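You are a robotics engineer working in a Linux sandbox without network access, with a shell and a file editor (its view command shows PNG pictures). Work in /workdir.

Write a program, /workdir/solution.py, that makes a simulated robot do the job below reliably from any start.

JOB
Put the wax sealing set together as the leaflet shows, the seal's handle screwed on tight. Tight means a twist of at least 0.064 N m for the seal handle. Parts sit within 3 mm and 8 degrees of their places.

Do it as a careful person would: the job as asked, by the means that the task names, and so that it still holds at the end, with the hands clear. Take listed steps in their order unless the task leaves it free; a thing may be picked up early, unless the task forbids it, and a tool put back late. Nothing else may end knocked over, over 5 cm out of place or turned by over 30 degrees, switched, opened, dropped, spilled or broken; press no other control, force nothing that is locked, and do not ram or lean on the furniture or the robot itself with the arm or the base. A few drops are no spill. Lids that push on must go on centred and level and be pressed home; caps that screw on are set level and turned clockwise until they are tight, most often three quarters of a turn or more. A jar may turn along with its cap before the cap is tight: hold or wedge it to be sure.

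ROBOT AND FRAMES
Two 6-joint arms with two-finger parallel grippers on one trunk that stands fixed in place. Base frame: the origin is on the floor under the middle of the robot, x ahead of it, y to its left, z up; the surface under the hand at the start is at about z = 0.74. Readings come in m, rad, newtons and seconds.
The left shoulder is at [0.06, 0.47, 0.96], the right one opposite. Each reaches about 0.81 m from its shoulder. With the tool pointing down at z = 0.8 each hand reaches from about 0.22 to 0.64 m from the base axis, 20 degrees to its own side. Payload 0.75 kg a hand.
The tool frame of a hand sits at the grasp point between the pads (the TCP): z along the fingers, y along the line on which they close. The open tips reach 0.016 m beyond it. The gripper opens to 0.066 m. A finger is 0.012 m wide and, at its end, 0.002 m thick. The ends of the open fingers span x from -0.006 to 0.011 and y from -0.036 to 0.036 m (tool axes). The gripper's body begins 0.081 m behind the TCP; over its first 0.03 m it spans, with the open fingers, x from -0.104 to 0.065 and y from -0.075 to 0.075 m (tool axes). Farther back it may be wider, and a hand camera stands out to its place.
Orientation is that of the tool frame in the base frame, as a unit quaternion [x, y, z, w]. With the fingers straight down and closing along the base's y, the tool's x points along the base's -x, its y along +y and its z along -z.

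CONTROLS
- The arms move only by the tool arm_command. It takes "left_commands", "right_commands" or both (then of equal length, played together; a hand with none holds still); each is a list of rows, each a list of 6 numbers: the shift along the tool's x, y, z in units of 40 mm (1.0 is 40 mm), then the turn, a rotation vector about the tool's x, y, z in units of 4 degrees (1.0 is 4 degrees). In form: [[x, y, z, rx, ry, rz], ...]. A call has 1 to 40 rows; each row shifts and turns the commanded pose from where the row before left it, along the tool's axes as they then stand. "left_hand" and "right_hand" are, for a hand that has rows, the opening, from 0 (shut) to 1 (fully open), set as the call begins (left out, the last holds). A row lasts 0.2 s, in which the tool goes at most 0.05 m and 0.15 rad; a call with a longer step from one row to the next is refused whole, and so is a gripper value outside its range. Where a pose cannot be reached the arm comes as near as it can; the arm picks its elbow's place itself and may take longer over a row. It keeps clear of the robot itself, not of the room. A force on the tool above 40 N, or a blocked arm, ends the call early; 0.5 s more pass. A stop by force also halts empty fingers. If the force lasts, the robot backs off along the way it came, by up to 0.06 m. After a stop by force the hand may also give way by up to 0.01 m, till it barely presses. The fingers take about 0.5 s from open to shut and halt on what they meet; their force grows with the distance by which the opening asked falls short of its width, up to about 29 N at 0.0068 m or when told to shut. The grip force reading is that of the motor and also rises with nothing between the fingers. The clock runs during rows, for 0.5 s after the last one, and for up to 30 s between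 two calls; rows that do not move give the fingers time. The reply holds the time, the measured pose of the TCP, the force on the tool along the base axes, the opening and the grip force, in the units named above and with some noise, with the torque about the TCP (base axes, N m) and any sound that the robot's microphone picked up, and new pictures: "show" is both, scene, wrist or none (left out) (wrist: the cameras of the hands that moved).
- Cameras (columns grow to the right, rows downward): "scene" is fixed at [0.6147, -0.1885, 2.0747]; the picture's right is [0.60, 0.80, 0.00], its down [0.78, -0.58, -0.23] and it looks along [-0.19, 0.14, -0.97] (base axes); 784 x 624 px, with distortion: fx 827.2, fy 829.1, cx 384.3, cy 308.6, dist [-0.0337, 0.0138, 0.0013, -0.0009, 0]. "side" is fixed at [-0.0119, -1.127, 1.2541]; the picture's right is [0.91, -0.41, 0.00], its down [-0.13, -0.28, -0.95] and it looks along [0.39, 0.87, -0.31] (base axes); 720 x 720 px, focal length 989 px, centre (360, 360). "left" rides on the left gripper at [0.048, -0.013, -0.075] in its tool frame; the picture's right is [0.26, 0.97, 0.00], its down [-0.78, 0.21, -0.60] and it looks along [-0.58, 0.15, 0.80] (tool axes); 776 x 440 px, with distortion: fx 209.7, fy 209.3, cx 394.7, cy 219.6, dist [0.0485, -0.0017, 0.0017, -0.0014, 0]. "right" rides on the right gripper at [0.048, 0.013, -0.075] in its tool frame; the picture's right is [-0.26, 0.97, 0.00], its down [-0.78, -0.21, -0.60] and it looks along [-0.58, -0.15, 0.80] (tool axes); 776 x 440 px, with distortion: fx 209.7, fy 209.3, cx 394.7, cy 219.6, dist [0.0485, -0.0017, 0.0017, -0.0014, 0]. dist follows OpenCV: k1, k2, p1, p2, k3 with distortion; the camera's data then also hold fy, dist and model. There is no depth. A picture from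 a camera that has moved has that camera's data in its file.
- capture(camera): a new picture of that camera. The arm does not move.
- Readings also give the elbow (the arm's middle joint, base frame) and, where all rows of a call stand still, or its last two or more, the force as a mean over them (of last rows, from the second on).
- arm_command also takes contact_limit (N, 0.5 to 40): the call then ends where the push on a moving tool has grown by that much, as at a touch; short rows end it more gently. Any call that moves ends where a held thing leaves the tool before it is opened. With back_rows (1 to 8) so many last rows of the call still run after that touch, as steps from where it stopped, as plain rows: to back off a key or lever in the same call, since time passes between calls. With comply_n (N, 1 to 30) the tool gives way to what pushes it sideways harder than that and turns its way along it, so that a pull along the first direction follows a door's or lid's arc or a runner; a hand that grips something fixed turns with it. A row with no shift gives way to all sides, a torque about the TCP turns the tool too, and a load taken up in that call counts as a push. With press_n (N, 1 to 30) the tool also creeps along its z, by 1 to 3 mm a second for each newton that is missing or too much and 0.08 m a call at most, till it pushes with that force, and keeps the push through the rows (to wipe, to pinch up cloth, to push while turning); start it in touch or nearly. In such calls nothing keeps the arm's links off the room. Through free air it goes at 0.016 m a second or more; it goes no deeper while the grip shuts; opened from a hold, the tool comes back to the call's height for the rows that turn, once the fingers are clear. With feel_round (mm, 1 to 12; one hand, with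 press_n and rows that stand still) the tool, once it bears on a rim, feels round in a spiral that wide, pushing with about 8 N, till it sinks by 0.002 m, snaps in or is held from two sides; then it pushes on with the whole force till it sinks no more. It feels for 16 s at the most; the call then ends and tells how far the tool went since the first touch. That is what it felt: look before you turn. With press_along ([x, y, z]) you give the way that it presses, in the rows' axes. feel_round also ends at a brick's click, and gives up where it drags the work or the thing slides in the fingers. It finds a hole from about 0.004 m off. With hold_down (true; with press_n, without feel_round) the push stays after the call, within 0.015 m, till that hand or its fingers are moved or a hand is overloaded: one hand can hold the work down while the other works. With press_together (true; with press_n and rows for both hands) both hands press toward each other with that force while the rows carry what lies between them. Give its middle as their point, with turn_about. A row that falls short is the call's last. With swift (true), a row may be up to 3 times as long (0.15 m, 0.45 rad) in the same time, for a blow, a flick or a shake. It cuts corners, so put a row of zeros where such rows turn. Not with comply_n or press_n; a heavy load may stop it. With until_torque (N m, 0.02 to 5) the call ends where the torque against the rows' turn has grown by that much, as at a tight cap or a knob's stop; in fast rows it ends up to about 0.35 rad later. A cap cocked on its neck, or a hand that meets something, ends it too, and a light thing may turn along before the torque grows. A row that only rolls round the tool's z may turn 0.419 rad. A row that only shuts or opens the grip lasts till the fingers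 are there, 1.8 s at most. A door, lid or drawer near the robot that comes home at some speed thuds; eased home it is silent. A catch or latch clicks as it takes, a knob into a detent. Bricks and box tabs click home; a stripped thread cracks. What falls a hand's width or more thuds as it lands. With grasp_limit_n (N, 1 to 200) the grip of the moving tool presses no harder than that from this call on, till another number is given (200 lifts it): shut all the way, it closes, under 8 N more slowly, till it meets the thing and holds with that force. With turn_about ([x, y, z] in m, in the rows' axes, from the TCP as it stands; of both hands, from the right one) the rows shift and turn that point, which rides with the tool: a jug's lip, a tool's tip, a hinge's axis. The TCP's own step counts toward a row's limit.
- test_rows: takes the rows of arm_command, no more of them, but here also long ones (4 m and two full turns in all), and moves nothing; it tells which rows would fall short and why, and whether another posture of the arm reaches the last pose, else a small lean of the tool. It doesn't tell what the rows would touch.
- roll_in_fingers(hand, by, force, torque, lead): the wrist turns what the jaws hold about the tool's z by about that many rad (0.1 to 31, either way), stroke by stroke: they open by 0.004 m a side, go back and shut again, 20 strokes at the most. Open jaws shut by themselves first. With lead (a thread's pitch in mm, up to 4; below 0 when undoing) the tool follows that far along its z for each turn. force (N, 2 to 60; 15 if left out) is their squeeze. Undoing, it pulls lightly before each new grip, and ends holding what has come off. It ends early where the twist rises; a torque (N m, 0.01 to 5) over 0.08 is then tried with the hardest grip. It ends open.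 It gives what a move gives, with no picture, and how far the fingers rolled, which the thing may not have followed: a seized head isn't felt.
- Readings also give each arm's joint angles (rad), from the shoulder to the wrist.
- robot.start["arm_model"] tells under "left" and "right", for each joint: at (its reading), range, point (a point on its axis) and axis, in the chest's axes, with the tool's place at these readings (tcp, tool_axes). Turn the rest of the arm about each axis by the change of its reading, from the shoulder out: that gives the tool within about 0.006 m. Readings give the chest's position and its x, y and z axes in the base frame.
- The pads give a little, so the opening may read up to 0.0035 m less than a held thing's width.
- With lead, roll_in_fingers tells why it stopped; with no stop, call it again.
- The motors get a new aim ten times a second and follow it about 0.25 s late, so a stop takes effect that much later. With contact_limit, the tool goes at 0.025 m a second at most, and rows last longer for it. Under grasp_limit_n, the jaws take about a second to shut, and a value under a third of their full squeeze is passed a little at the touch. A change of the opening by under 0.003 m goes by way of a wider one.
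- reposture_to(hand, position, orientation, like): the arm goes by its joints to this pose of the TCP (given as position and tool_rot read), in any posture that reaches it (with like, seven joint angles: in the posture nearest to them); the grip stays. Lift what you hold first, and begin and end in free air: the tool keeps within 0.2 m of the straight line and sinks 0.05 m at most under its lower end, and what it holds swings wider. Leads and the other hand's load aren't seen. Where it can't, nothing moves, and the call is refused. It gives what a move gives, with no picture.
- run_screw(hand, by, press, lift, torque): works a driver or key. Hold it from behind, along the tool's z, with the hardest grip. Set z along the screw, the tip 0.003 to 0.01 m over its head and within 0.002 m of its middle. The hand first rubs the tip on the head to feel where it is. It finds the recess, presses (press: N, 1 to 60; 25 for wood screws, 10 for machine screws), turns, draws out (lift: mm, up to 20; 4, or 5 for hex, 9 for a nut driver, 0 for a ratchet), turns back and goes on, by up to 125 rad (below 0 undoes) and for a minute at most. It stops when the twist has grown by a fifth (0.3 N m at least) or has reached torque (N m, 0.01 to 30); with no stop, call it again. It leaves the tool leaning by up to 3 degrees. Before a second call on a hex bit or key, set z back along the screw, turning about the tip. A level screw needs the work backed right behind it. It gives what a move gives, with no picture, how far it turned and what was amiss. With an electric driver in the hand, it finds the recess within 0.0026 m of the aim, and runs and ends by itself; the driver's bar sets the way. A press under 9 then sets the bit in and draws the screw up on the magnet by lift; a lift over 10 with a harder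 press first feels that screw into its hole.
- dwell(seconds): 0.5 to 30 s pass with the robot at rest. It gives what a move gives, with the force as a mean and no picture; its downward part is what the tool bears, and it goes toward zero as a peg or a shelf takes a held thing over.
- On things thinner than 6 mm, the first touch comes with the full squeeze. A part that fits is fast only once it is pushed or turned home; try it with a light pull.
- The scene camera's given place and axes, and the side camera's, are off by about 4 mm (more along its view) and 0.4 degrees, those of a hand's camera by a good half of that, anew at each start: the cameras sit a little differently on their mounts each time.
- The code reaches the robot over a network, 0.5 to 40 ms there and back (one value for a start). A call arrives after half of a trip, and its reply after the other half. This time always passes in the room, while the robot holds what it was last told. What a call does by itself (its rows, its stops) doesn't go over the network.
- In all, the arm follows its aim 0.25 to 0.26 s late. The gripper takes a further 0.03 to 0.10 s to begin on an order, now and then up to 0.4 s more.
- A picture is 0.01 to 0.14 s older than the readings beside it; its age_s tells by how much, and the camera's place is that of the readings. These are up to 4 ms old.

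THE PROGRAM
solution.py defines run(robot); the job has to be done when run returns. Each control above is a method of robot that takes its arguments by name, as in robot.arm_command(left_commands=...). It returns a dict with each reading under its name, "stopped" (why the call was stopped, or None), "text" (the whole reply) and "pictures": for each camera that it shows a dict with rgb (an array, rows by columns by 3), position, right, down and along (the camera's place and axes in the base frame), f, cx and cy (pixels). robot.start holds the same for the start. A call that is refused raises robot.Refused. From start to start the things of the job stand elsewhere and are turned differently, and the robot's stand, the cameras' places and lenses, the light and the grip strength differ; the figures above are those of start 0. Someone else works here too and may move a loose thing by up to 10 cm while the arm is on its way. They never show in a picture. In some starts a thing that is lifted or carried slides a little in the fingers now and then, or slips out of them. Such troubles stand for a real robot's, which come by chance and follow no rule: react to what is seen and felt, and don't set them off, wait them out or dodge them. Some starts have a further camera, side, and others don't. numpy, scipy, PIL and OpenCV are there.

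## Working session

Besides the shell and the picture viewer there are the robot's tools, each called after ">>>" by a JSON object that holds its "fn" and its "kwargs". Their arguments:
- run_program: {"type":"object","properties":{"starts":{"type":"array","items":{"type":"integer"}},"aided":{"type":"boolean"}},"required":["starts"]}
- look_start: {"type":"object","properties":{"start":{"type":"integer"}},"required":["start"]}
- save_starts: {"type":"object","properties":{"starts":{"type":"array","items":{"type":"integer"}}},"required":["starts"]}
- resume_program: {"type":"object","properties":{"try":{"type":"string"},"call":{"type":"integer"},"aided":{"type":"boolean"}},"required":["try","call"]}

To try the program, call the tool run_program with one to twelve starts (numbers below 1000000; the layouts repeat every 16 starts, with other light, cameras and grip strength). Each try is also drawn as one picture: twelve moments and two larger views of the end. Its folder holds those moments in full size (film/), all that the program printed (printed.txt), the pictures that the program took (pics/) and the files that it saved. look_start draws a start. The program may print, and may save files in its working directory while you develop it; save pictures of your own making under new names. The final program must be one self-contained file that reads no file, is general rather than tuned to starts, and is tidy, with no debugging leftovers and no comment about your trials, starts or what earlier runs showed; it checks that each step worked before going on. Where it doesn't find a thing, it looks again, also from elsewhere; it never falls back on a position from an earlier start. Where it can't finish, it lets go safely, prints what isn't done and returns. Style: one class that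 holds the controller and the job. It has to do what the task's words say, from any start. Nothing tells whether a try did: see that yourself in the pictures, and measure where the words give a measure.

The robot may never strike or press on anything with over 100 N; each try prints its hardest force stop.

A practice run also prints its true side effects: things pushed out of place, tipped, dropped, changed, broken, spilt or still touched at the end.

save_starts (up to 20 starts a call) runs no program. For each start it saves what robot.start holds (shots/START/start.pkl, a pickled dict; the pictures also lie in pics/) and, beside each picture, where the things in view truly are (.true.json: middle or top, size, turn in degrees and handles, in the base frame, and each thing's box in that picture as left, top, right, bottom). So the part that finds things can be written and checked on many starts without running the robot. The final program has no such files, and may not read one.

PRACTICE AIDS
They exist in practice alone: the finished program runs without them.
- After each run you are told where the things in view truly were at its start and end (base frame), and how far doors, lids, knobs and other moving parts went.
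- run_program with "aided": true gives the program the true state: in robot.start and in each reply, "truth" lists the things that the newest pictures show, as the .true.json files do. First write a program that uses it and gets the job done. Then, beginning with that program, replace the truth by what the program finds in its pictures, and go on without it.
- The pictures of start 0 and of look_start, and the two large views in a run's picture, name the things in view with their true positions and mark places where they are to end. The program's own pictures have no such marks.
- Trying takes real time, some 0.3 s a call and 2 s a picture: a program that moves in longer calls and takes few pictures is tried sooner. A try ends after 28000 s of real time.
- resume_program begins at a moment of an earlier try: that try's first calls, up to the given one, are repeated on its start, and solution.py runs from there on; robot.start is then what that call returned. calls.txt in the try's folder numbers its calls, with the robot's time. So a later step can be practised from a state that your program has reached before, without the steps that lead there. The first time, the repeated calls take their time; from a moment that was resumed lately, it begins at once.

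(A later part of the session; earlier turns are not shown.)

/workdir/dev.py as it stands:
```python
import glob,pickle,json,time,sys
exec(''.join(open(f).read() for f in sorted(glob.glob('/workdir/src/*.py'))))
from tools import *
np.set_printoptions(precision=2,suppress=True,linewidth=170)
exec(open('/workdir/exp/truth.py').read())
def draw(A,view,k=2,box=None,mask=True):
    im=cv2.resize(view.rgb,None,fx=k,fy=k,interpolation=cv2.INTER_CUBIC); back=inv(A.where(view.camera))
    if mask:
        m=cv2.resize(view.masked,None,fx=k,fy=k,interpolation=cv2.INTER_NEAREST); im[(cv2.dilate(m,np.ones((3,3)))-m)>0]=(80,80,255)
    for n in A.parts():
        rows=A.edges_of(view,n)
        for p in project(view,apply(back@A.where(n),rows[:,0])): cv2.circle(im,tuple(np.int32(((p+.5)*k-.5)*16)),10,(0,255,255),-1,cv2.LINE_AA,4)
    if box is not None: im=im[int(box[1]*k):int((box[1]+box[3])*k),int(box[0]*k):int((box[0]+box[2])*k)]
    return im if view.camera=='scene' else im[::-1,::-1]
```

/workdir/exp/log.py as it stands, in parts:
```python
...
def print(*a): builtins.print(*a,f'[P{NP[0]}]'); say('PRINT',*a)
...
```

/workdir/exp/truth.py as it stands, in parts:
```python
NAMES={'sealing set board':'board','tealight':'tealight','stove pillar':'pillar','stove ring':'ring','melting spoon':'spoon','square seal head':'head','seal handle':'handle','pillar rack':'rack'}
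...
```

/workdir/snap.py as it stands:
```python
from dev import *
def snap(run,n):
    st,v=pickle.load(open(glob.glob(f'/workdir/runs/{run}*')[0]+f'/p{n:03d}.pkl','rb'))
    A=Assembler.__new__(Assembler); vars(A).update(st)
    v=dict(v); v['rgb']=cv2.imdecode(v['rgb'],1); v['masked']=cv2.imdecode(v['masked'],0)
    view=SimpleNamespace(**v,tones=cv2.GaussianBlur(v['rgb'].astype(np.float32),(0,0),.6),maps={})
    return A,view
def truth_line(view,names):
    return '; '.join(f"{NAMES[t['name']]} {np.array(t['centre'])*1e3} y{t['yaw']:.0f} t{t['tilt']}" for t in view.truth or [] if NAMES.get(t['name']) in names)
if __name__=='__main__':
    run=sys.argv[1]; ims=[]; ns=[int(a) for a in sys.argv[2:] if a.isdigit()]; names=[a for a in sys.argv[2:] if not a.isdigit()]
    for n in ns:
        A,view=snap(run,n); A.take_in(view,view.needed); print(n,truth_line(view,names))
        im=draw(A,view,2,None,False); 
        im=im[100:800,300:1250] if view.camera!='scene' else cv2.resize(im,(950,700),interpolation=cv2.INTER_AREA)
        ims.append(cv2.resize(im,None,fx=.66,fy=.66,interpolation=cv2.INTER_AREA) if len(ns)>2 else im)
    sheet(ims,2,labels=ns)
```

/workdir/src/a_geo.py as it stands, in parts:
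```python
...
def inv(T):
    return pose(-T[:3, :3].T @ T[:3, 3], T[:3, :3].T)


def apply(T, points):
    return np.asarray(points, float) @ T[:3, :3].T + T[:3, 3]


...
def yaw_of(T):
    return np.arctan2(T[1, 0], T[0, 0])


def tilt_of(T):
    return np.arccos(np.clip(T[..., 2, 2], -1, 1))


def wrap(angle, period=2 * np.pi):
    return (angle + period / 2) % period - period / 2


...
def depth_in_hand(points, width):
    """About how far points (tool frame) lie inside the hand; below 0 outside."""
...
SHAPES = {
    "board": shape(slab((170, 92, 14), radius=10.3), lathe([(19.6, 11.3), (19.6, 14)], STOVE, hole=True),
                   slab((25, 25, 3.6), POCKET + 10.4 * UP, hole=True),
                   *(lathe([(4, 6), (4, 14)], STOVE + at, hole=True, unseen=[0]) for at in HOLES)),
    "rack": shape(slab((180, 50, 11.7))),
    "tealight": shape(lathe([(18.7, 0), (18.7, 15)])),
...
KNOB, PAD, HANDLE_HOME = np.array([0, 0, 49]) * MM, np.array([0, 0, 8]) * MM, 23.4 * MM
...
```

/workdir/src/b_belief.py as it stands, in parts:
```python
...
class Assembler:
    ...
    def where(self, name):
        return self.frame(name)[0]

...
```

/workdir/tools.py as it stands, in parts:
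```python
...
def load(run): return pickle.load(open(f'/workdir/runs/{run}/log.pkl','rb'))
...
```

View /workdir/v/a.png

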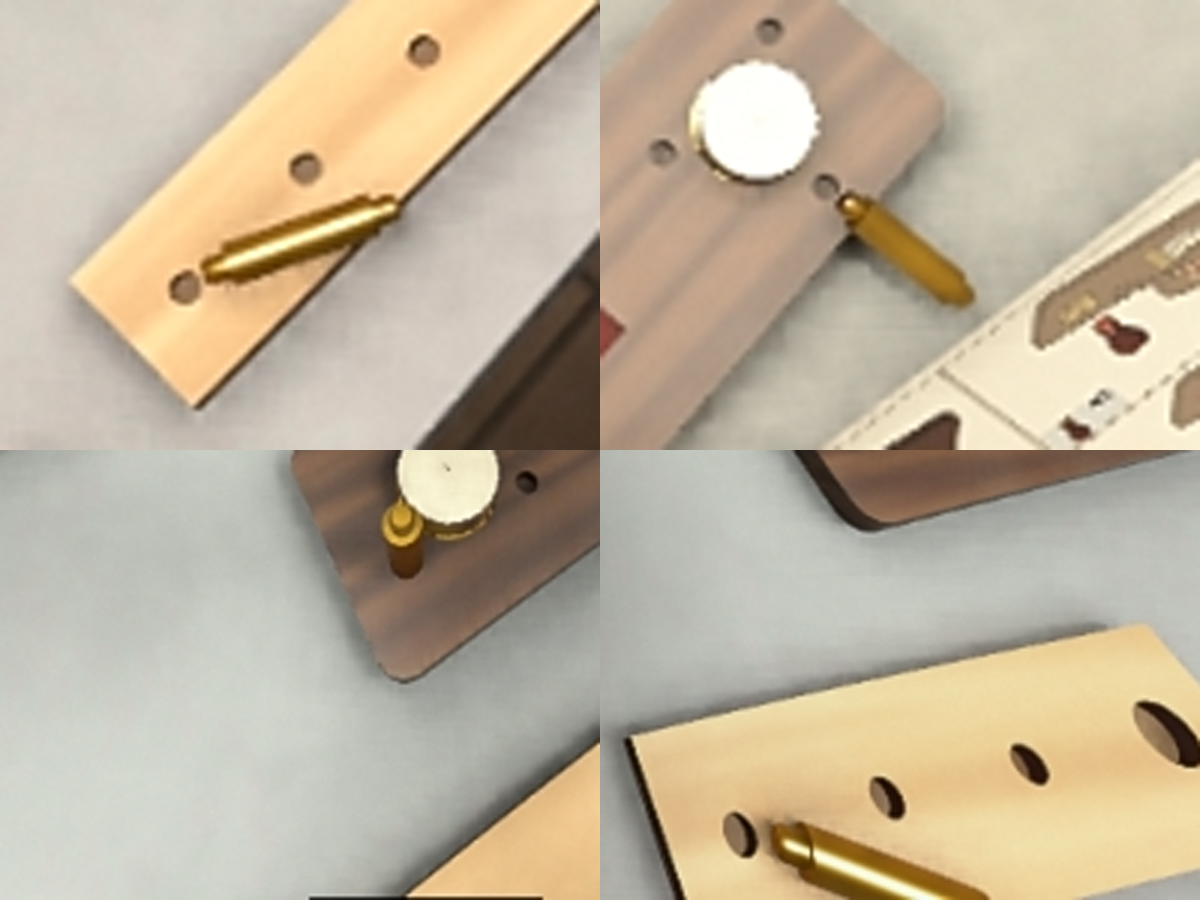

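```bash
cd /workdir; export OMP_NUM_THREADS=1 OPENBLAS_NUM_THREADS=1
python - <<'E'
import re
from snap import *
for run,names in (('021_start13',['spoon','board']),('021_start14',['spoon','board'])):
    print(run); last=''
    for f in sorted(glob.glob(f'runs/{run}/p*.pkl')):
        st,v=pickle.load(open(f,'rb')); n=int(f[-7:-4])
        if st['parent'].get('spoon')=='board':
            W={NAMES.get(t['name']):t for t in v['truth']}
            if 'spoon' in W and 'board' in W:
                s=f"true {wrap(W['spoon']['yaw']-W['board']['yaw'],360):.0f} t{W['spoon']['tilt']} est {np.degrees(yaw_of(st['local']['spoon'])):.0f} t{np.degrees(tilt_of(st['local']['spoon'])):.0f} {np.round(st['local']['spoon'][:3,3]*1e3)}"
                if s!=last: print(n,s)
                last=s
E
grep -n ">fit\|>screw\|>inspect" runs/021_start14/log.txt | tail -6;  awk '/>fit handle/{f=1} f' runs/021_start13/log.txt | grep -v "^ *c \[" | sed -n 12,62p | cut -c1-150
```

```text
021_start13
60 true -35 t0 est -35 t6 [-36.   1.  71.]
61 true -35 t0 est -35 t0 [-36.   0.  68.]
63 true -35 t0 est -35 t3 [-36.  -0.  67.]
93 true -38 t0 est -35 t3 [-36.  -0.  67.]
95 true -40 t5 est -35 t3 [-36.  -0.  67.]
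96 true -39 t5 est -35 t3 [-36.  -0.  67.]
97 true -41 t7 est -35 t3 [-36.  -0.  67.]
101 true -40 t7 est -35 t3 [-36.  -0.  67.]
103 true -41 t7 est -35 t3 [-36.  -0.  67.]
106 true -40 t7 est -35 t3 [-36.  -0.  67.]
108 true -41 t9 est -35 t3 [-36.  -0.  67.]
110 true -42 t9 est -35 t3 [-36.  -0.  67.]
114 true -42 t9 est -41 t9 [-33.   2.  74.]
123 true -36 t0 est -36 t2 [-35.  -0.  67.]
021_start14
59 true -35 t0 est -35 t4 [-38.   2.  68.]
60 true -35 t0 est -35 t0 [-36.   0.  68.]
65 true -35 t0 est -34 t0 [-36.  -0.  68.]
79 true -35 t0 est -35 t0 [-35.   0.  68.]
82 true -36 t0 est -35 t0 [-35.   0.  68.]
83 true -39 t6 est -35 t0 [-35.   0.  68.]
84 true -41 t6 est -35 t0 [-35.   0.  68.]
85 true -43 t0 est -35 t0 [-35.   0.  68.]
87 true -44 t0 est -35 t0 [-35.   0.  68.]
92 true -43 t0 est -35 t0 [-35.   0.  68.]
97 true -43 t0 est -44 t1 [-35.   2.  68.]
99 true -43 t0 est -44 t0 [-35.   2.  68.]
100 true -43 t0 est -43 t0 [-35.   2.  68.]
106 true -35 t0 est -35 t4 [-39.   3.  68.]
107 true -35 t0 est -35 t0 [-38.   3.  67.]
108 true -35 t0 est -35 t0 [-38.   2.  67.]
115 true -35 t0 est -35 t3 [-38.   2.  68.]
331:>fit head  #257 t340/657
377:>fit handle  #293 t380/739
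436:>screw  #343 t446/858
799:>inspect  #610 t790/1372
817:>fit spoon  #621 t835/1407
886:>fit spoon  #676 t881/1475
  <grip 0.0219
  P73 #332 han/176:90+91 boa/114:88 tea/24:115 pil2/21:90
    held handle [31.6  0.8 50.2] ax[-36.7  -1.1] yaw51.2 on board [-251.4  -93.8   11.1] ax[-0.6  0.6] yaw101.7 w 0.0219
 <take True
 plan handle cost=1.173 hand=left grasp=[ 6.   5.2 58.8]/44/140 width=0.0219 end=12
 >put handle board [54.   0.  27.3]/180/0  #332 t433/771
  >travel left [577.8 -31.  847.9]/135/140  #332 t433/771
  P74 #336 han/179:74 han/179:78+84(3mmW) rin/149:83 spo/183:54 boa/74:96 hea/70:81
    held handle [34.2  0.2 52.2] ax[-37.5  -0.2] yaw51.2 on board [56.1  2.1 55.2] ax[-0.5  0.3] yaw-179.8 w 0.0219
  P75 #338 spo/243:62 han/183:83+84 rin/151:79 boa/55:100 hea/52:85
    held handle [34.3  0.2 52.3] ax[-37.7  -0.2] yaw51.2 on board [57.6  3.6 43.1] ax[-0.8 -0.6] yaw180.0 w 0.0219
  >settle left [577.  -31.1 836.1]/134/139 [34.3  0.2 52.3] 0.6  #338 t445/786
  <settle False
  P76 #347 spo/348:56 han/183:78+79 rin/162:80 boa/49:96 hea/20:55
    held handle [34.3  0.2 52.2] ax[-37.6  -0.1] yaw51.3 on board [55.1  0.4 36.4] ax[-0.2 -0.3] yaw179.8 w 0.0219
  >sink left [577.1 -31.3 829.3]/134/139 [34.3  0.2 52.2] 0.0037 0.6  #347 t452/794
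  P77 #374 spo/346:57 han/183:77+77 rin/166:82 boa/48:94
    held handle [34.2  0.2 51.9] ax[-37.2  -0.3] yaw51.5 on board [55.4  0.3 36.1] ax[-1.  -1.1] yaw179.5 w 0.0219
  P78 #376 spo/200:55 han/182:85+85 rin/152:84 hea/67:79 boa/62:97
    held handle [34.2  0.3 52. ] ax[-37.4  -0.3] yaw51.5 on board [57.   1.9 48.9] ax[-0.6 -0.2] yaw-179.9 w 0.0219
  >settle left [577.5 -31.6 835.9]/134/139 [34.2  0.3 52. ] 0.6  #376 t473/820
  <settle False
  P79 #385 spo/274:62 han/181:81+83 rin/154:82 boa/52:100 hea/46:85
    held handle [34.3  0.3 52.1] ax[-37.5  -0.3] yaw51.6 on board [57.6  2.6 39.2] ax[-0.4 -0.1] yaw-179.8 w 0.0219
  >sink left [577.4 -31.5 829.3]/134/139 [34.3  0.3 52.1] 0.0037 0.6  #385 t480/828
  P80 #412 spo/345:56 han/181:83+86 rin/165:83 boa/50:96
    held handle [34.2  0.3 51.7] ax[-37.1  -0.4] yaw56.3 on board [55.7 -0.4 34.9] ax[-0.1 -0. ] yaw174.8 w 0.0219
  P81 #414 spo/317:58 han/185:83+83 rin/169:85 boa/53:100 hea/46:78
    held handle [34.3  0.3 51.8] ax[-37.2  -0.4] yaw55.8 on board [55.   3.1 39.5] ax[-0.2 -0.2] yaw-179.7 w 0.0219
  >settle left [578.  -32.9 835.8]/139/139 [34.3  0.3 51.8] 0.6  #414 t503/856
  <settle True
  P82 #418 spo/363:54 han/185:78+83 rin/180:86 boa/50:100 hea/20:55
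    held handle [34.2  0.3 51.8] ax[-37.2  -0.4] yaw55.8 on board [54.7  0.1 35.7] ax[0.2 0.1] yaw-179.7 w 0.0219
  >sink left [578.  -32.9 829.1]/139/139 [34.2  0.3 51.8] 0.0037 0.6  #418 t505/859
  P83 #445 spo/265:66 han/185:83+84 rin/160:83 hea/64:73 boa/63:98
    held handle [34.3  0.4 52.1] ax[-37.6  -0.4] yaw56.0 on board [60.7  3.7 42.6] ax[-0.1  0.2] yaw-180.0 w 0.0219
  P84 #447 spo/368:59 rin/183:81 han/167:88+84 boa/50:94
    held handle [34.4  0.3 52.2] ax[-37.8  -0.2] yaw55.9 on board [55.1 -0.4 32.4] ax[-0.1  0.6] yaw-179.9 w 0.0219
  >settle left [577.2 -31.3 836.1]/139/139 [34.4  0.3 52.2] 0.6  #447 t527/882
  <settle False
  P85 #456 spo/340:57 han/184:82+84 rin/173:86 boa/49:100 hea/30:73
    held handle [34.4  0.3 52.2] ax[-37.8  -0.2] yaw55.9 on board [55.1  2.7 37.6] ax[-0.5 -0.4] yaw-179.8 w 0.0219
  >sink left [577.2 -31.4 829.4]/139/139 [34.4  0.3 52.2] 0.0037 0.6  #456 t534/889
  P86 #483 spo/374:56 rin/184:85 han/153:85+81 boa/50:86+60 pil3/21:81
    held handle [34.3  0.4 52. ] ax[-37.4  -0.3] yaw55.7 on board [53.9  0.2 31.1] ax[-0.7 -1.1] yaw-179.9 w 0.0219
  P87 #485 spo/324:58 han/185:81+83 rin/175:87 boa/55:98 hea/49:80
    held handle [34.4  0.4 52.2] ax[-37.8  -0.3] yaw56.1 on board [55.2 -0.5 45.2] ax[-0.2  0.2] yaw-180.0 w 0.0219
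  >settle left [576.1 -31.4 836.1]/139/139 [34.4  0.4 52.2] 0.6  #485 t556/912
  <settle True
  P88 #493 spo/376:57 rin/186:79 han/167:88+82 boa/53:89+89
    held handle [34.3  0.4 52.2] ax[-37.7  -0.3] yaw56.0 on board [53.6 -1.  33.9] ax[0.1 0.3] yaw180.0 w 0.0219
```

```bash
cd /workdir; export OMP_NUM_THREADS=1 OPENBLAS_NUM_THREADS=1
awk '/>fit handle/{f=1} f' runs/021_start13/log.txt | awk '/P75 /{g=1} /P77 /{g=0} g' | grep "^ *c \[" | cut -c1-100 | head -34
python - <<'E'
from snap import *
for run,ns in (('021_start13',range(91,98)),('021_start14',range(80,88))):
  for n in ns:
    A,view=snap(run,n); h=view.camera.split()[0]
    T=A.where(h); sk=apply(inv(T)@A.where('spoon'),SHAPES['spoon'].skin); d=depth_in_hand(sk,.04)
    print(run,n,h,'azimuth %.0f lean %.0f'%(np.degrees(np.arctan2(T[1,2],T[0,2])),180-np.degrees(tilt_of(T))),'gap %.1f at'%(-d.max()*1e3),sk[d.argmax()]*1e3)
E
grep "plan_strokes" runs/021_start1[34]/log.txt
```

```text
   c [-2.7  2.3 -6.3] went [-0.1 -0.2  0. ] F [ 9.8 -8.6 -1.2]
   c [-2.6  2.4 -6.4] went [-1.4  0.1 -4.3] F [ 8.1 -7.  -3.6]
   c [-1.7  2.3 -3.4] went [-2.   1.1 -1.3] F [ 1.3 -1.8 -3.5]
   c [-0.3  1.6 -2.5] went [ 0.5 -0.3  1.8] F [-7.2  5.6 -3.4]
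   c [-0.6  1.8 -3.7] went [ 2.8 -0.8  4.1] F [ 14.6 -13.4  -1.8]
   c [-2.5  2.3 -6.6] went [-0.4 -0.2 -1.3] F [-1.1  0.7 -2.6]
   c [-2.2  2.5 -5.7] went [-0.3  1.  -2.8] F [ 16.5 -16.3  -2.6]
   c [-2.   1.8 -3.7] went [-1.8  2.  -3. ] F [-5.3  4.1 -3.8]
   c [-0.4  0.5 -3.4] went [ 1.3 -0.8  1.1] F [ 12.2 -12.8  -3. ]
   c [-1.3  1.1 -4.5] went [ 1.2 -1.5  0.9] F [ 15.7 -15.5  -2.2]
   c [-2.2  2.1 -5.4] went [-0.7  0.9 -2.6] F [ 14.7 -14.   -3.1]
   c [-1.7  1.5 -2.8] went [-0.6  1.4 -1.9] F [ 16.1 -15.5  -2.3]
   c [-1.3  0.6 -0.9] went [-2.2  1.9 -2.8] F [-2.4  1.7 -3.7]
   c [ 0.2 -0.8  0. ] went [-0.2 -1.6  3.8] F [-3.4  3.1 -3.4]
   c [ 0.4  0.3 -1.9] went [ 0.8 -0.4  0.7] F [ 8.4 -7.4 -2.6]
   c [-0.2  0.6 -2.7] went [ 0.9 -0.8  1.7] F [-7.7  7.1 -3. ]
   c [-0.8  1.2 -4.4] went [ 1.4 -1.2 -0.5] F [ 14.7 -15.1  -2. ]
   c [-1.8  2.  -3.9] went [ 0.4  1.1 -1. ] F [ 11.4 -10.7  -3. ]
   c [-2.1  1.3 -2.9] went [-3.5  2.3 -3.7] F [ 10.4 -10.3  -2.3]
   c [ 0.4 -0.3  0. ] went [ 0.5 -0.6  1.8] F [-7.1  7.4 -3.3]
   c [ 0.   0.1 -2.2] went [ 1.8 -1.5  1.9] F [ 15.7 -12.7  -2. ]
   c [-1.2  1.1 -2.9] went [-0.8  1.9 -3.2] F [ 16.3 -15.7  -2.2]
   c [-0.7 -0.2  0. ] went [-0.8 -0.3  1.9] F [-7.4  7.1 -3.4]
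   c [-0.1  0.  -2.2] went [ 0.2 -2.1  1.4] F [ 7.9 -7.8 -1.7]
   c [-0.3  1.5 -3. ] went [ 1.7 -0.1  0.7] F [ 13.6 -13.   -2. ]
   c [-1.5  1.5 -3.7] went [-1.1  0.3 -0.6] F [-0.7  1.  -2.9]
   c [-0.7  1.3 -3.1] went [ 0.3 -0.3  0.4] F [ 8.6 -9.2 -0.8]
   c [-0.9  1.6 -3.5] went [ 0.9  0.7 -0.6] F [ 14.1 -14.1  -1.9]
   c [-1.5  1.1 -2.9] went [-0.7  0.8 -1. ] F [ 1.7 -0.6 -3.4]
   c [-1.   0.5 -1.9] went [ 0.1  1.2 -0.1] F [ 1.3 -0.9 -3.6]
   c [-1.1 -0.3 -1.8] went [ 0.6 -1.2  0.9] F [ 7.3 -7.2 -2.8]
   c [-1.5  0.5 -2.7] went [-0.1 -0.7  0.3] F [ 12.  -11.1  -1.9]
   c [-1.4  1.  -3. ] went [-0.7 -0.1 -0.3] F [ 4.7 -3.7 -3. ]
   c [-0.9  1.  -2.7] went [-0.4  0.1 -0. ] F [ 3.7 -4.2 -2.1]
021_start13 91 right azimuth 79 lean 40 gap 27.0 at [26.62 52.63 42.14]
021_start13 92 right azimuth 79 lean 40 gap 15.8 at [-17.82  40.16  31.4 ]
021_start13 93 right azimuth 79 lean 39 gap 18.9 at [-20.61  43.64  20.39]
021_start13 94 right azimuth 79 lean 39 gap 17.2 at [-17.    41.68  23.3 ]
021_start13 95 right azimuth 79 lean 39 gap 15.9 at [-16.56  40.32  24.26]
021_start13 96 right azimuth 79 lean 39 gap 18.1 at [-18.28  42.68  22.89]
021_start13 97 right azimuth 79 lean 39 gap 16.5 at [-16.05  40.97  23.76]
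021_start14 80 right azimuth 90 lean 34 gap 15.0 at [-17.04  38.76  30.13]
021_start14 81 right azimuth 90 lean 34 gap 13.5 at [-15.49  36.23  28.47]
021_start14 82 right azimuth 89 lean 35 gap 12.0 at [-12.92  35.94  26.93]
021_start14 83 right azimuth 90 lean 34 gap 11.8 at [-13.77  35.07  24.11]
021_start14 84 right azimuth 89 lean 35 gap 11.5 at [-12.99  35.35  23.33]
021_start14 85 right azimuth 89 lean 35 gap 10.0 at [-9.96 33.74 23.21]
021_start14 86 right azimuth 90 lean 35 gap 10.6 at [-12.47  34.4   22.95]
021_start14 87 right azimuth 90 lean 35 gap 9.6 at [-11.59  32.82  22.26]
runs/021_start13/log.txt: >plan_strokes  #513 t579/948
runs/021_start13/log.txt: <plan_strokes right,[-5.1  0.  55.1]/180/140,..17
runs/021_start14/log.txt: >plan_strokes  #343 t446/858
runs/021_start14/log.txt: <plan_strokes right,[-4.6  0.  55.6]/180/145,..21
```

```bash
cd /workdir; export OMP_NUM_THREADS=1 OPENBLAS_NUM_THREADS=1
python - <<'E'
from snap import *
np.set_printoptions(precision=0)
for run,n,c0,c1 in (('021_start14',82,372,404),):
    A,view=snap(run,n); R=pickle.load(open(f'runs/{run}/log.pkl','rb'))
    for c,h,aim,q,rep in R:
        if c0<=c<=c1:
            A.joints[h]=q; T=A.where(h); w=rep[h+'_grip_width']
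            sk=apply(inv(T)@A.where('spoon'),SHAPES['spoon'].skin); d=depth_in_hand(sk,w)
            print(c,'az %.0f w%.0f'%(np.degrees(np.arctan2(T[1,2],T[0,2])),w*1e3),'gap %.0f'%(-d.max()*1e3),sk[d.argmax()]*1e3,'pad',(apply(T,PAD)-A.where('handle')[:3,3])*1e3,'F',np.array(rep[h+'_contact_force']))
R=pickle.load(open(f'runs/021_start13/log.pkl','rb'))
last=None
for c,h,aim,q,rep in R:
    if 338<=c<=356:
        if last is not None: print(c,'daim',(aim-last[0])*1e3,'dq',(q-last[1])*1e3,'aim-q',(aim-q)*1e3,'q2 %.3f q4 %.3f'%(q[2],q[4]))
        last=aim,q
E
grep "^ *P8[1-5] " runs/021_start14/log.txt | cut -c1-60
```

```text
372 az 30 w22 gap 14 [ 28.  39. -11.] pad [-0. -1. 49.] F [-5. -3.  6.]
373 az 15 w22 gap 13 [26. 38. -9.] pad [-1. -1. 49.] F [-7. -8.  6.]
374 az -0 w22 gap 14 [27. 39. -9.] pad [-0. -1. 49.] F [ -9. -11.   7.]
375 az -10 w22 gap 16 [ 30.  39. -11.] pad [-0. -1. 49.] F [ -9. -12.   8.]
376 az -12 w40 gap 4 [ 17.  42. -20.] pad [-6. -3. 35.] F [-12. -15.   2.]
377 az 90 w40 gap 14 [-16.  35.  28.] pad [-3.  1. 48.] F [-16. -10.   1.]
379 az 90 w40 gap 15 [-17.  38.  27.] pad [-0.  1. 47.] F [-5. -2.  3.]
380 az 90 w22 gap 19 [-21.  35.  30.] pad [ 1.  1. 47.] F [4. 3. 5.]
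381 az 75 w22 gap 21 [-22.  37.  25.] pad [ 0.  0. 47.] F [14.  9.  4.]
382 az 60 w22 gap 26 [-20.  42.  30.] pad [ 1. -1. 47.] F [12.  8.  5.]
383 az 45 w22 gap 17 [ 27.  44. -10.] pad [ 1. -0. 48.] F [12.  8.  5.]
384 az 30 w22 gap 14 [24. 39. -6.] pad [ 1. -0. 47.] F [ -7. -10.   7.]
385 az 16 w22 gap 14 [ 27.  38. -10.] pad [ 1. -1. 48.] F [ -7. -10.   6.]
386 az 0 w22 gap 14 [ 27.  39. -10.] pad [ 1. -0. 48.] F [ -8. -12.   7.]
387 az -10 w22 gap 16 [ 28.  42. -10.] pad [ 1. -1. 48.] F [ -9. -14.   8.]
388 az -11 w40 gap 2 [ 17.  37. -18.] pad [-6.  2. 35.] F [ -8. -10.   1.]
389 az 89 w40 gap 11 [-13.  35.  27.] pad [-3.  4. 49.] F [-18.  -9.   1.]
391 az 89 w40 gap 12 [-14.  36.  26.] pad [-2.  3. 48.] F [-9. -5.  2.]
392 az 90 w40 gap 14 [-16.  38.  27.] pad [-0.  1. 47.] F [-4. -2.  2.]
393 az 90 w22 gap 19 [-21.  33.  30.] pad [-1.  0. 47.] F [-16.  -8.   2.]
394 az 80 w22 gap 19 [-21.  34.  30.] pad [-0.  1. 47.] F [10.  7.  6.]
395 az 70 w22 gap 21 [-21.  37.  31.] pad [-0.  1. 47.] F [13.  8.  5.]
396 az 59 w22 gap 24 [16. 48. -2.] pad [ 0.  1. 47.] F [11.  6.  5.]
397 az 50 w22 gap 19 [23. 45. -8.] pad [ 0. -0. 47.] F [11.  8.  5.]
398 az 40 w22 gap 15 [ 29.  43. -14.] pad [ 0. -0. 47.] F [6. 4. 5.]
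399 az 30 w22 gap 14 [ 28.  39. -13.] pad [-0. -1. 47.] F [-7. -8.  7.]
400 az 19 w22 gap 13 [24. 37. -5.] pad [ 0. -1. 47.] F [-8. -9.  8.]
401 az 10 w22 gap 12 [24. 37. -5.] pad [-0. -1. 48.] F [-6. -9.  6.]
402 az -0 w22 gap 13 [ 26.  38. -10.] pad [ 0. -0. 47.] F [ -8. -13.   7.]
403 az -10 w22 gap 15 [ 29.  39. -12.] pad [-0. -1. 47.] F [-10. -14.   9.]
404 az -12 w40 gap 0 [ 15.  37. -18.] pad [-8.  2. 34.] F [-12. -15.   2.]
340 daim [ 0.  0. -5. -1.  1.  1.] dq [ 2.  2. 10. -4. -9.  5.] aim-q [  5. -56.  49.   0. -30.   2.] q2 0.627 q4 0.668
341 daim [-3. -0.  3. -1.  6.  1.] dq [ 0.  1. -2.  2. 13. -0.] aim-q [  1. -57.  54.  -3. -37.   4.] q2 0.625 q4 0.680
342 daim [-1.  0. -4. -1.  2. -0.] dq [ 0. -2. -1. -1.  1. -0.] aim-q [  0. -55.  51.  -3. -36.   4.] q2 0.624 q4 0.681
343 daim [-1. -0.  3. -0. -6. -0.] dq [-0.  0. -9. -6. -1.  6.] aim-q [ -0. -55.  63.   3. -41.  -2.] q2 0.614 q4 0.680
344 daim [-0.  0. -4.  2. -1. -4.] dq [ 1. -0.  6.  1. -5. -3.] aim-q [ -1. -55.  54.   4. -37.  -3.] q2 0.620 q4 0.675
345 daim [-1. -0.  3.  1.  3. -1.] dq [-1. -0.  9.  2. -6. -2.] aim-q [ -0. -55.  48.   4. -28.  -2.] q2 0.628 q4 0.669
346 daim [-0. -0.  4.  1.  2. -1.] dq [-1. -0.  6.  2.  6. -4.] aim-q [  0. -55.  46.   3. -32.   2.] q2 0.634 q4 0.675
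348 daim [  1.  -2.  12.  -1. -15.   7.] dq [ 0. -1.  1. -1. -8.  6.] aim-q [  1. -56.  58.   2. -40.   3.] q2 0.635 q4 0.667
349 daim [-0.  0. -2.  1. -5. -4.] dq [  0.  -2.   7.   0. -16.   1.] aim-q [  0. -53.  49.   3. -29.  -3.] q2 0.642 q4 0.652
350 daim [ 0. -0.  7. -0.  1. -1.] dq [-0.  1.  5. -0. -2. -0.] aim-q [  0. -55.  51.   3. -25.  -4.] q2 0.647 q4 0.650
351 daim [-0.  0. -2.  0.  5. -1.] dq [-0.  1.  3. -3.  2.  0.] aim-q [  1. -55.  46.   7. -23.  -5.] q2 0.649 q4 0.652
352 daim [ 3.  0. -2. -0.  5.  0.] dq [-0. -2.  7.  2.  6. -7.] aim-q [  4. -53.  37.   4. -24.   2.] q2 0.657 q4 0.658
353 daim [ 0. -0. -6.  1.  0.  4.] dq [  1.  -0. -11.   3.  10.   1.] aim-q [  4. -53.  43.   2. -34.   4.] q2 0.646 q4 0.668
354 daim [ 0. -0.  8. -4. -8.  2.] dq [-1. -1.  2.  2. -6. -3.] aim-q [  5. -52.  48.  -5. -37.   9.] q2 0.648 q4 0.663
355 daim [-0. -0. -1. -1.  0.  1.] dq [ 1.  1. -5. -2.  0.  1.] aim-q [  4. -53.  52.  -3. -37.   9.] q2 0.642 q4 0.663
356 daim [ 0.  0.  3. -2. -7.  2.] dq [  1.  -0.   7.  -3. -17.   3.] aim-q [  3. -53.  48.  -2. -26.   8.] q2 0.650 q4 0.646
 P81 #378 han/226:75+76 boa/197:83+83 rac/121:93 rin/109:89 
 P82 #390 han/226:67 han/226:67+71+70+71 boa/188:87+87 rac/1
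 P83 #406 han/223:73 han/223:74+74 boa/189:85+85 rac/122:89 
 P84 #422 han/222:75+75 boa/181:89+90 rac/123:93 spo/107:30 
 P85 #444 han/213:76+77 boa/166:91 spo/128:30 rac/123:94 rin
```

```bash
cd /workdir; export OMP_NUM_THREADS=1 OPENBLAS_NUM_THREADS=1
python - <<'E'
from snap import *
np.set_printoptions(precision=0)
for run,hand in (('021_start13','left'),('021_start13','right'),('021_start14','left')):
  R=pickle.load(open(f'runs/{run}/log.pkl','rb')); E=[]
  for c,h,aim,q,rep in R:
    if h==hand: E.append(np.r_[c,q[2]*1e3,(aim-q)*1e3,np.array(rep[h+'_joint angles'])[[0,1,3,4,5,6]]*1e3-q*1e3])
  E=np.array(E); print(run,hand)
  for k in np.array_split(E,10)[:10]: m=np.median(k,0); print(' ',m[:2],m[2:8],'reading-model',m[8:])
E
grep -h "TEXT" runs/021_start13/log.txt | cut -c1-200 | sort | uniq -c | sort -rn | head -5; grep -n "allow" runs/021_start13/calls.txt | head -2
```

```text
021_start13 left
  [ 39. 887.] [ -0. -38.  11.   2. -13.  -3.] reading-model [-1.  0. -0. -0.  1. -1.]
  [ 85. 659.] [  1. -10.  21.   2. -15.  -1.] reading-model [ 0.  0. -0. -0.  0. -0.]
  [129. 714.] [  0.  -9.  30.   0. -20.   1.] reading-model [-0.  0. -0.  0.  2. -1.]
  [176. 904.] [  3.  -4.  20.  -0. -15.   3.] reading-model [-0. -0. -0. -0.  1. -0.]
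  [344. 650.] [  2. -53.  47.  -1. -28.   2.] reading-model [ 0. -0.  1. -0.  0. -1.]
  [382. 572.] [  3. -25.  52.   2. -31.   3.] reading-model [-1. -0.  0. -0.  1. -0.]
  [422. 557.] [  4. -31.  53.  -1. -32.   5.] reading-model [ 0.  0. -0. -0.  1. -0.]
  [462. 649.] [  5. -57.  47.  -4. -30.   8.] reading-model [-0.  0. -0.  1.  1. -1.]
  [500. 638.] [  5. -14.  42.  -3. -26.   9.] reading-model [-0.  0. -1. -0.  1. -0.]
  [826. 928.] [  1.  -6.  25.   1. -20.   3.] reading-model [-0. -0.  0. -1.  0.  0.]
021_start13 right
  [222. 590.] [  0.  -4.  11.  -2. -11.  -5.] reading-model [ 0. -0. -0. -0.  0. -0.]
  [267. 826.] [  1.   6.   9.  -3. -11.   0.] reading-model [-0.  0. -0.  0.  1. -1.]
  [311. 790.] [  0.  -0.  15.  -1. -12.  -4.] reading-model [ 0.  0. -0. -1.  1.  0.]
  [550. 748.] [ 2. -1. 15. -2. -7.  1.] reading-model [-0. -0. -1. -1.  0. -0.]
  [586. 795.] [ 3.  3. 14. -5. -6.  8.] reading-model [ 0. -0.  0. -1.  1.  0.]
  [622. 753.] [ 1. -1. 16. -2. -7. -2.] reading-model [-0. -0.  0. -0.  0. -1.]
  [660. 800.] [ 1. -3. 21. -9. -9.  6.] reading-model [-0.  0. -1. -0.  1. -0.]
  [696. 766.] [-1. -7. 24. -3. -9. -3.] reading-model [-0.  0. -1. -0.  2. -0.]
  [732. 913.] [ 2. -6. 25. -5. -8.  5.] reading-model [ 0. -0.  0.  1.  0. -1.]
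  [ 770. 1018.] [ 0. -4. 15. -1. -8. -5.] reading-model [ 0. -0.  0. -1.  1. -0.]
021_start14 left
  [  26. 1293.] [-0.  8.  1. -6. -3.  4.] reading-model [-0.  0. -1.  1.  1. -1.]
  [ 47. 779.] [ 2.  5.  4. -6. -6.  4.] reading-model [ 0.  0. -1. -1.  1.  0.]
  [  68. 1474.] [-3.  3.  9. -1. -9. -4.] reading-model [-0.  0. -1. -1.  1. -1.]
  [ 88. 807.] [-2.  6.  6. -5. -9.  2.] reading-model [ 0. -0. -1. -1.  1. -0.]
  [112. 800.] [ -2.  -2.  15.  -4. -13.  -3.] reading-model [ 1.  0.  0. -1.  1. -1.]
  [130. 814.] [-2. -1. 10. -6. -8. -0.] reading-model [-0.  0. -1.  1.  0. -1.]
  [154. 634.] [ 1.  3. 11. -5. -9.  3.] reading-model [-0.  1. -0.  0.  1. -2.]
  [ 299. 1471.] [ 1.  7.  3. -8. -3.  4.] reading-model [ 0.  0.  0. -1.  0. -1.]
  [320. 725.] [ -1.  -4.   9.  -1. -11.  -2.] reading-model [ 0. -1.  1. -1.  0.  0.]
  [338. 705.] [  2.  -4.  11.  -3. -12.  -0.] reading-model [ 0. -1.  0. -1.  1. -1.]
```

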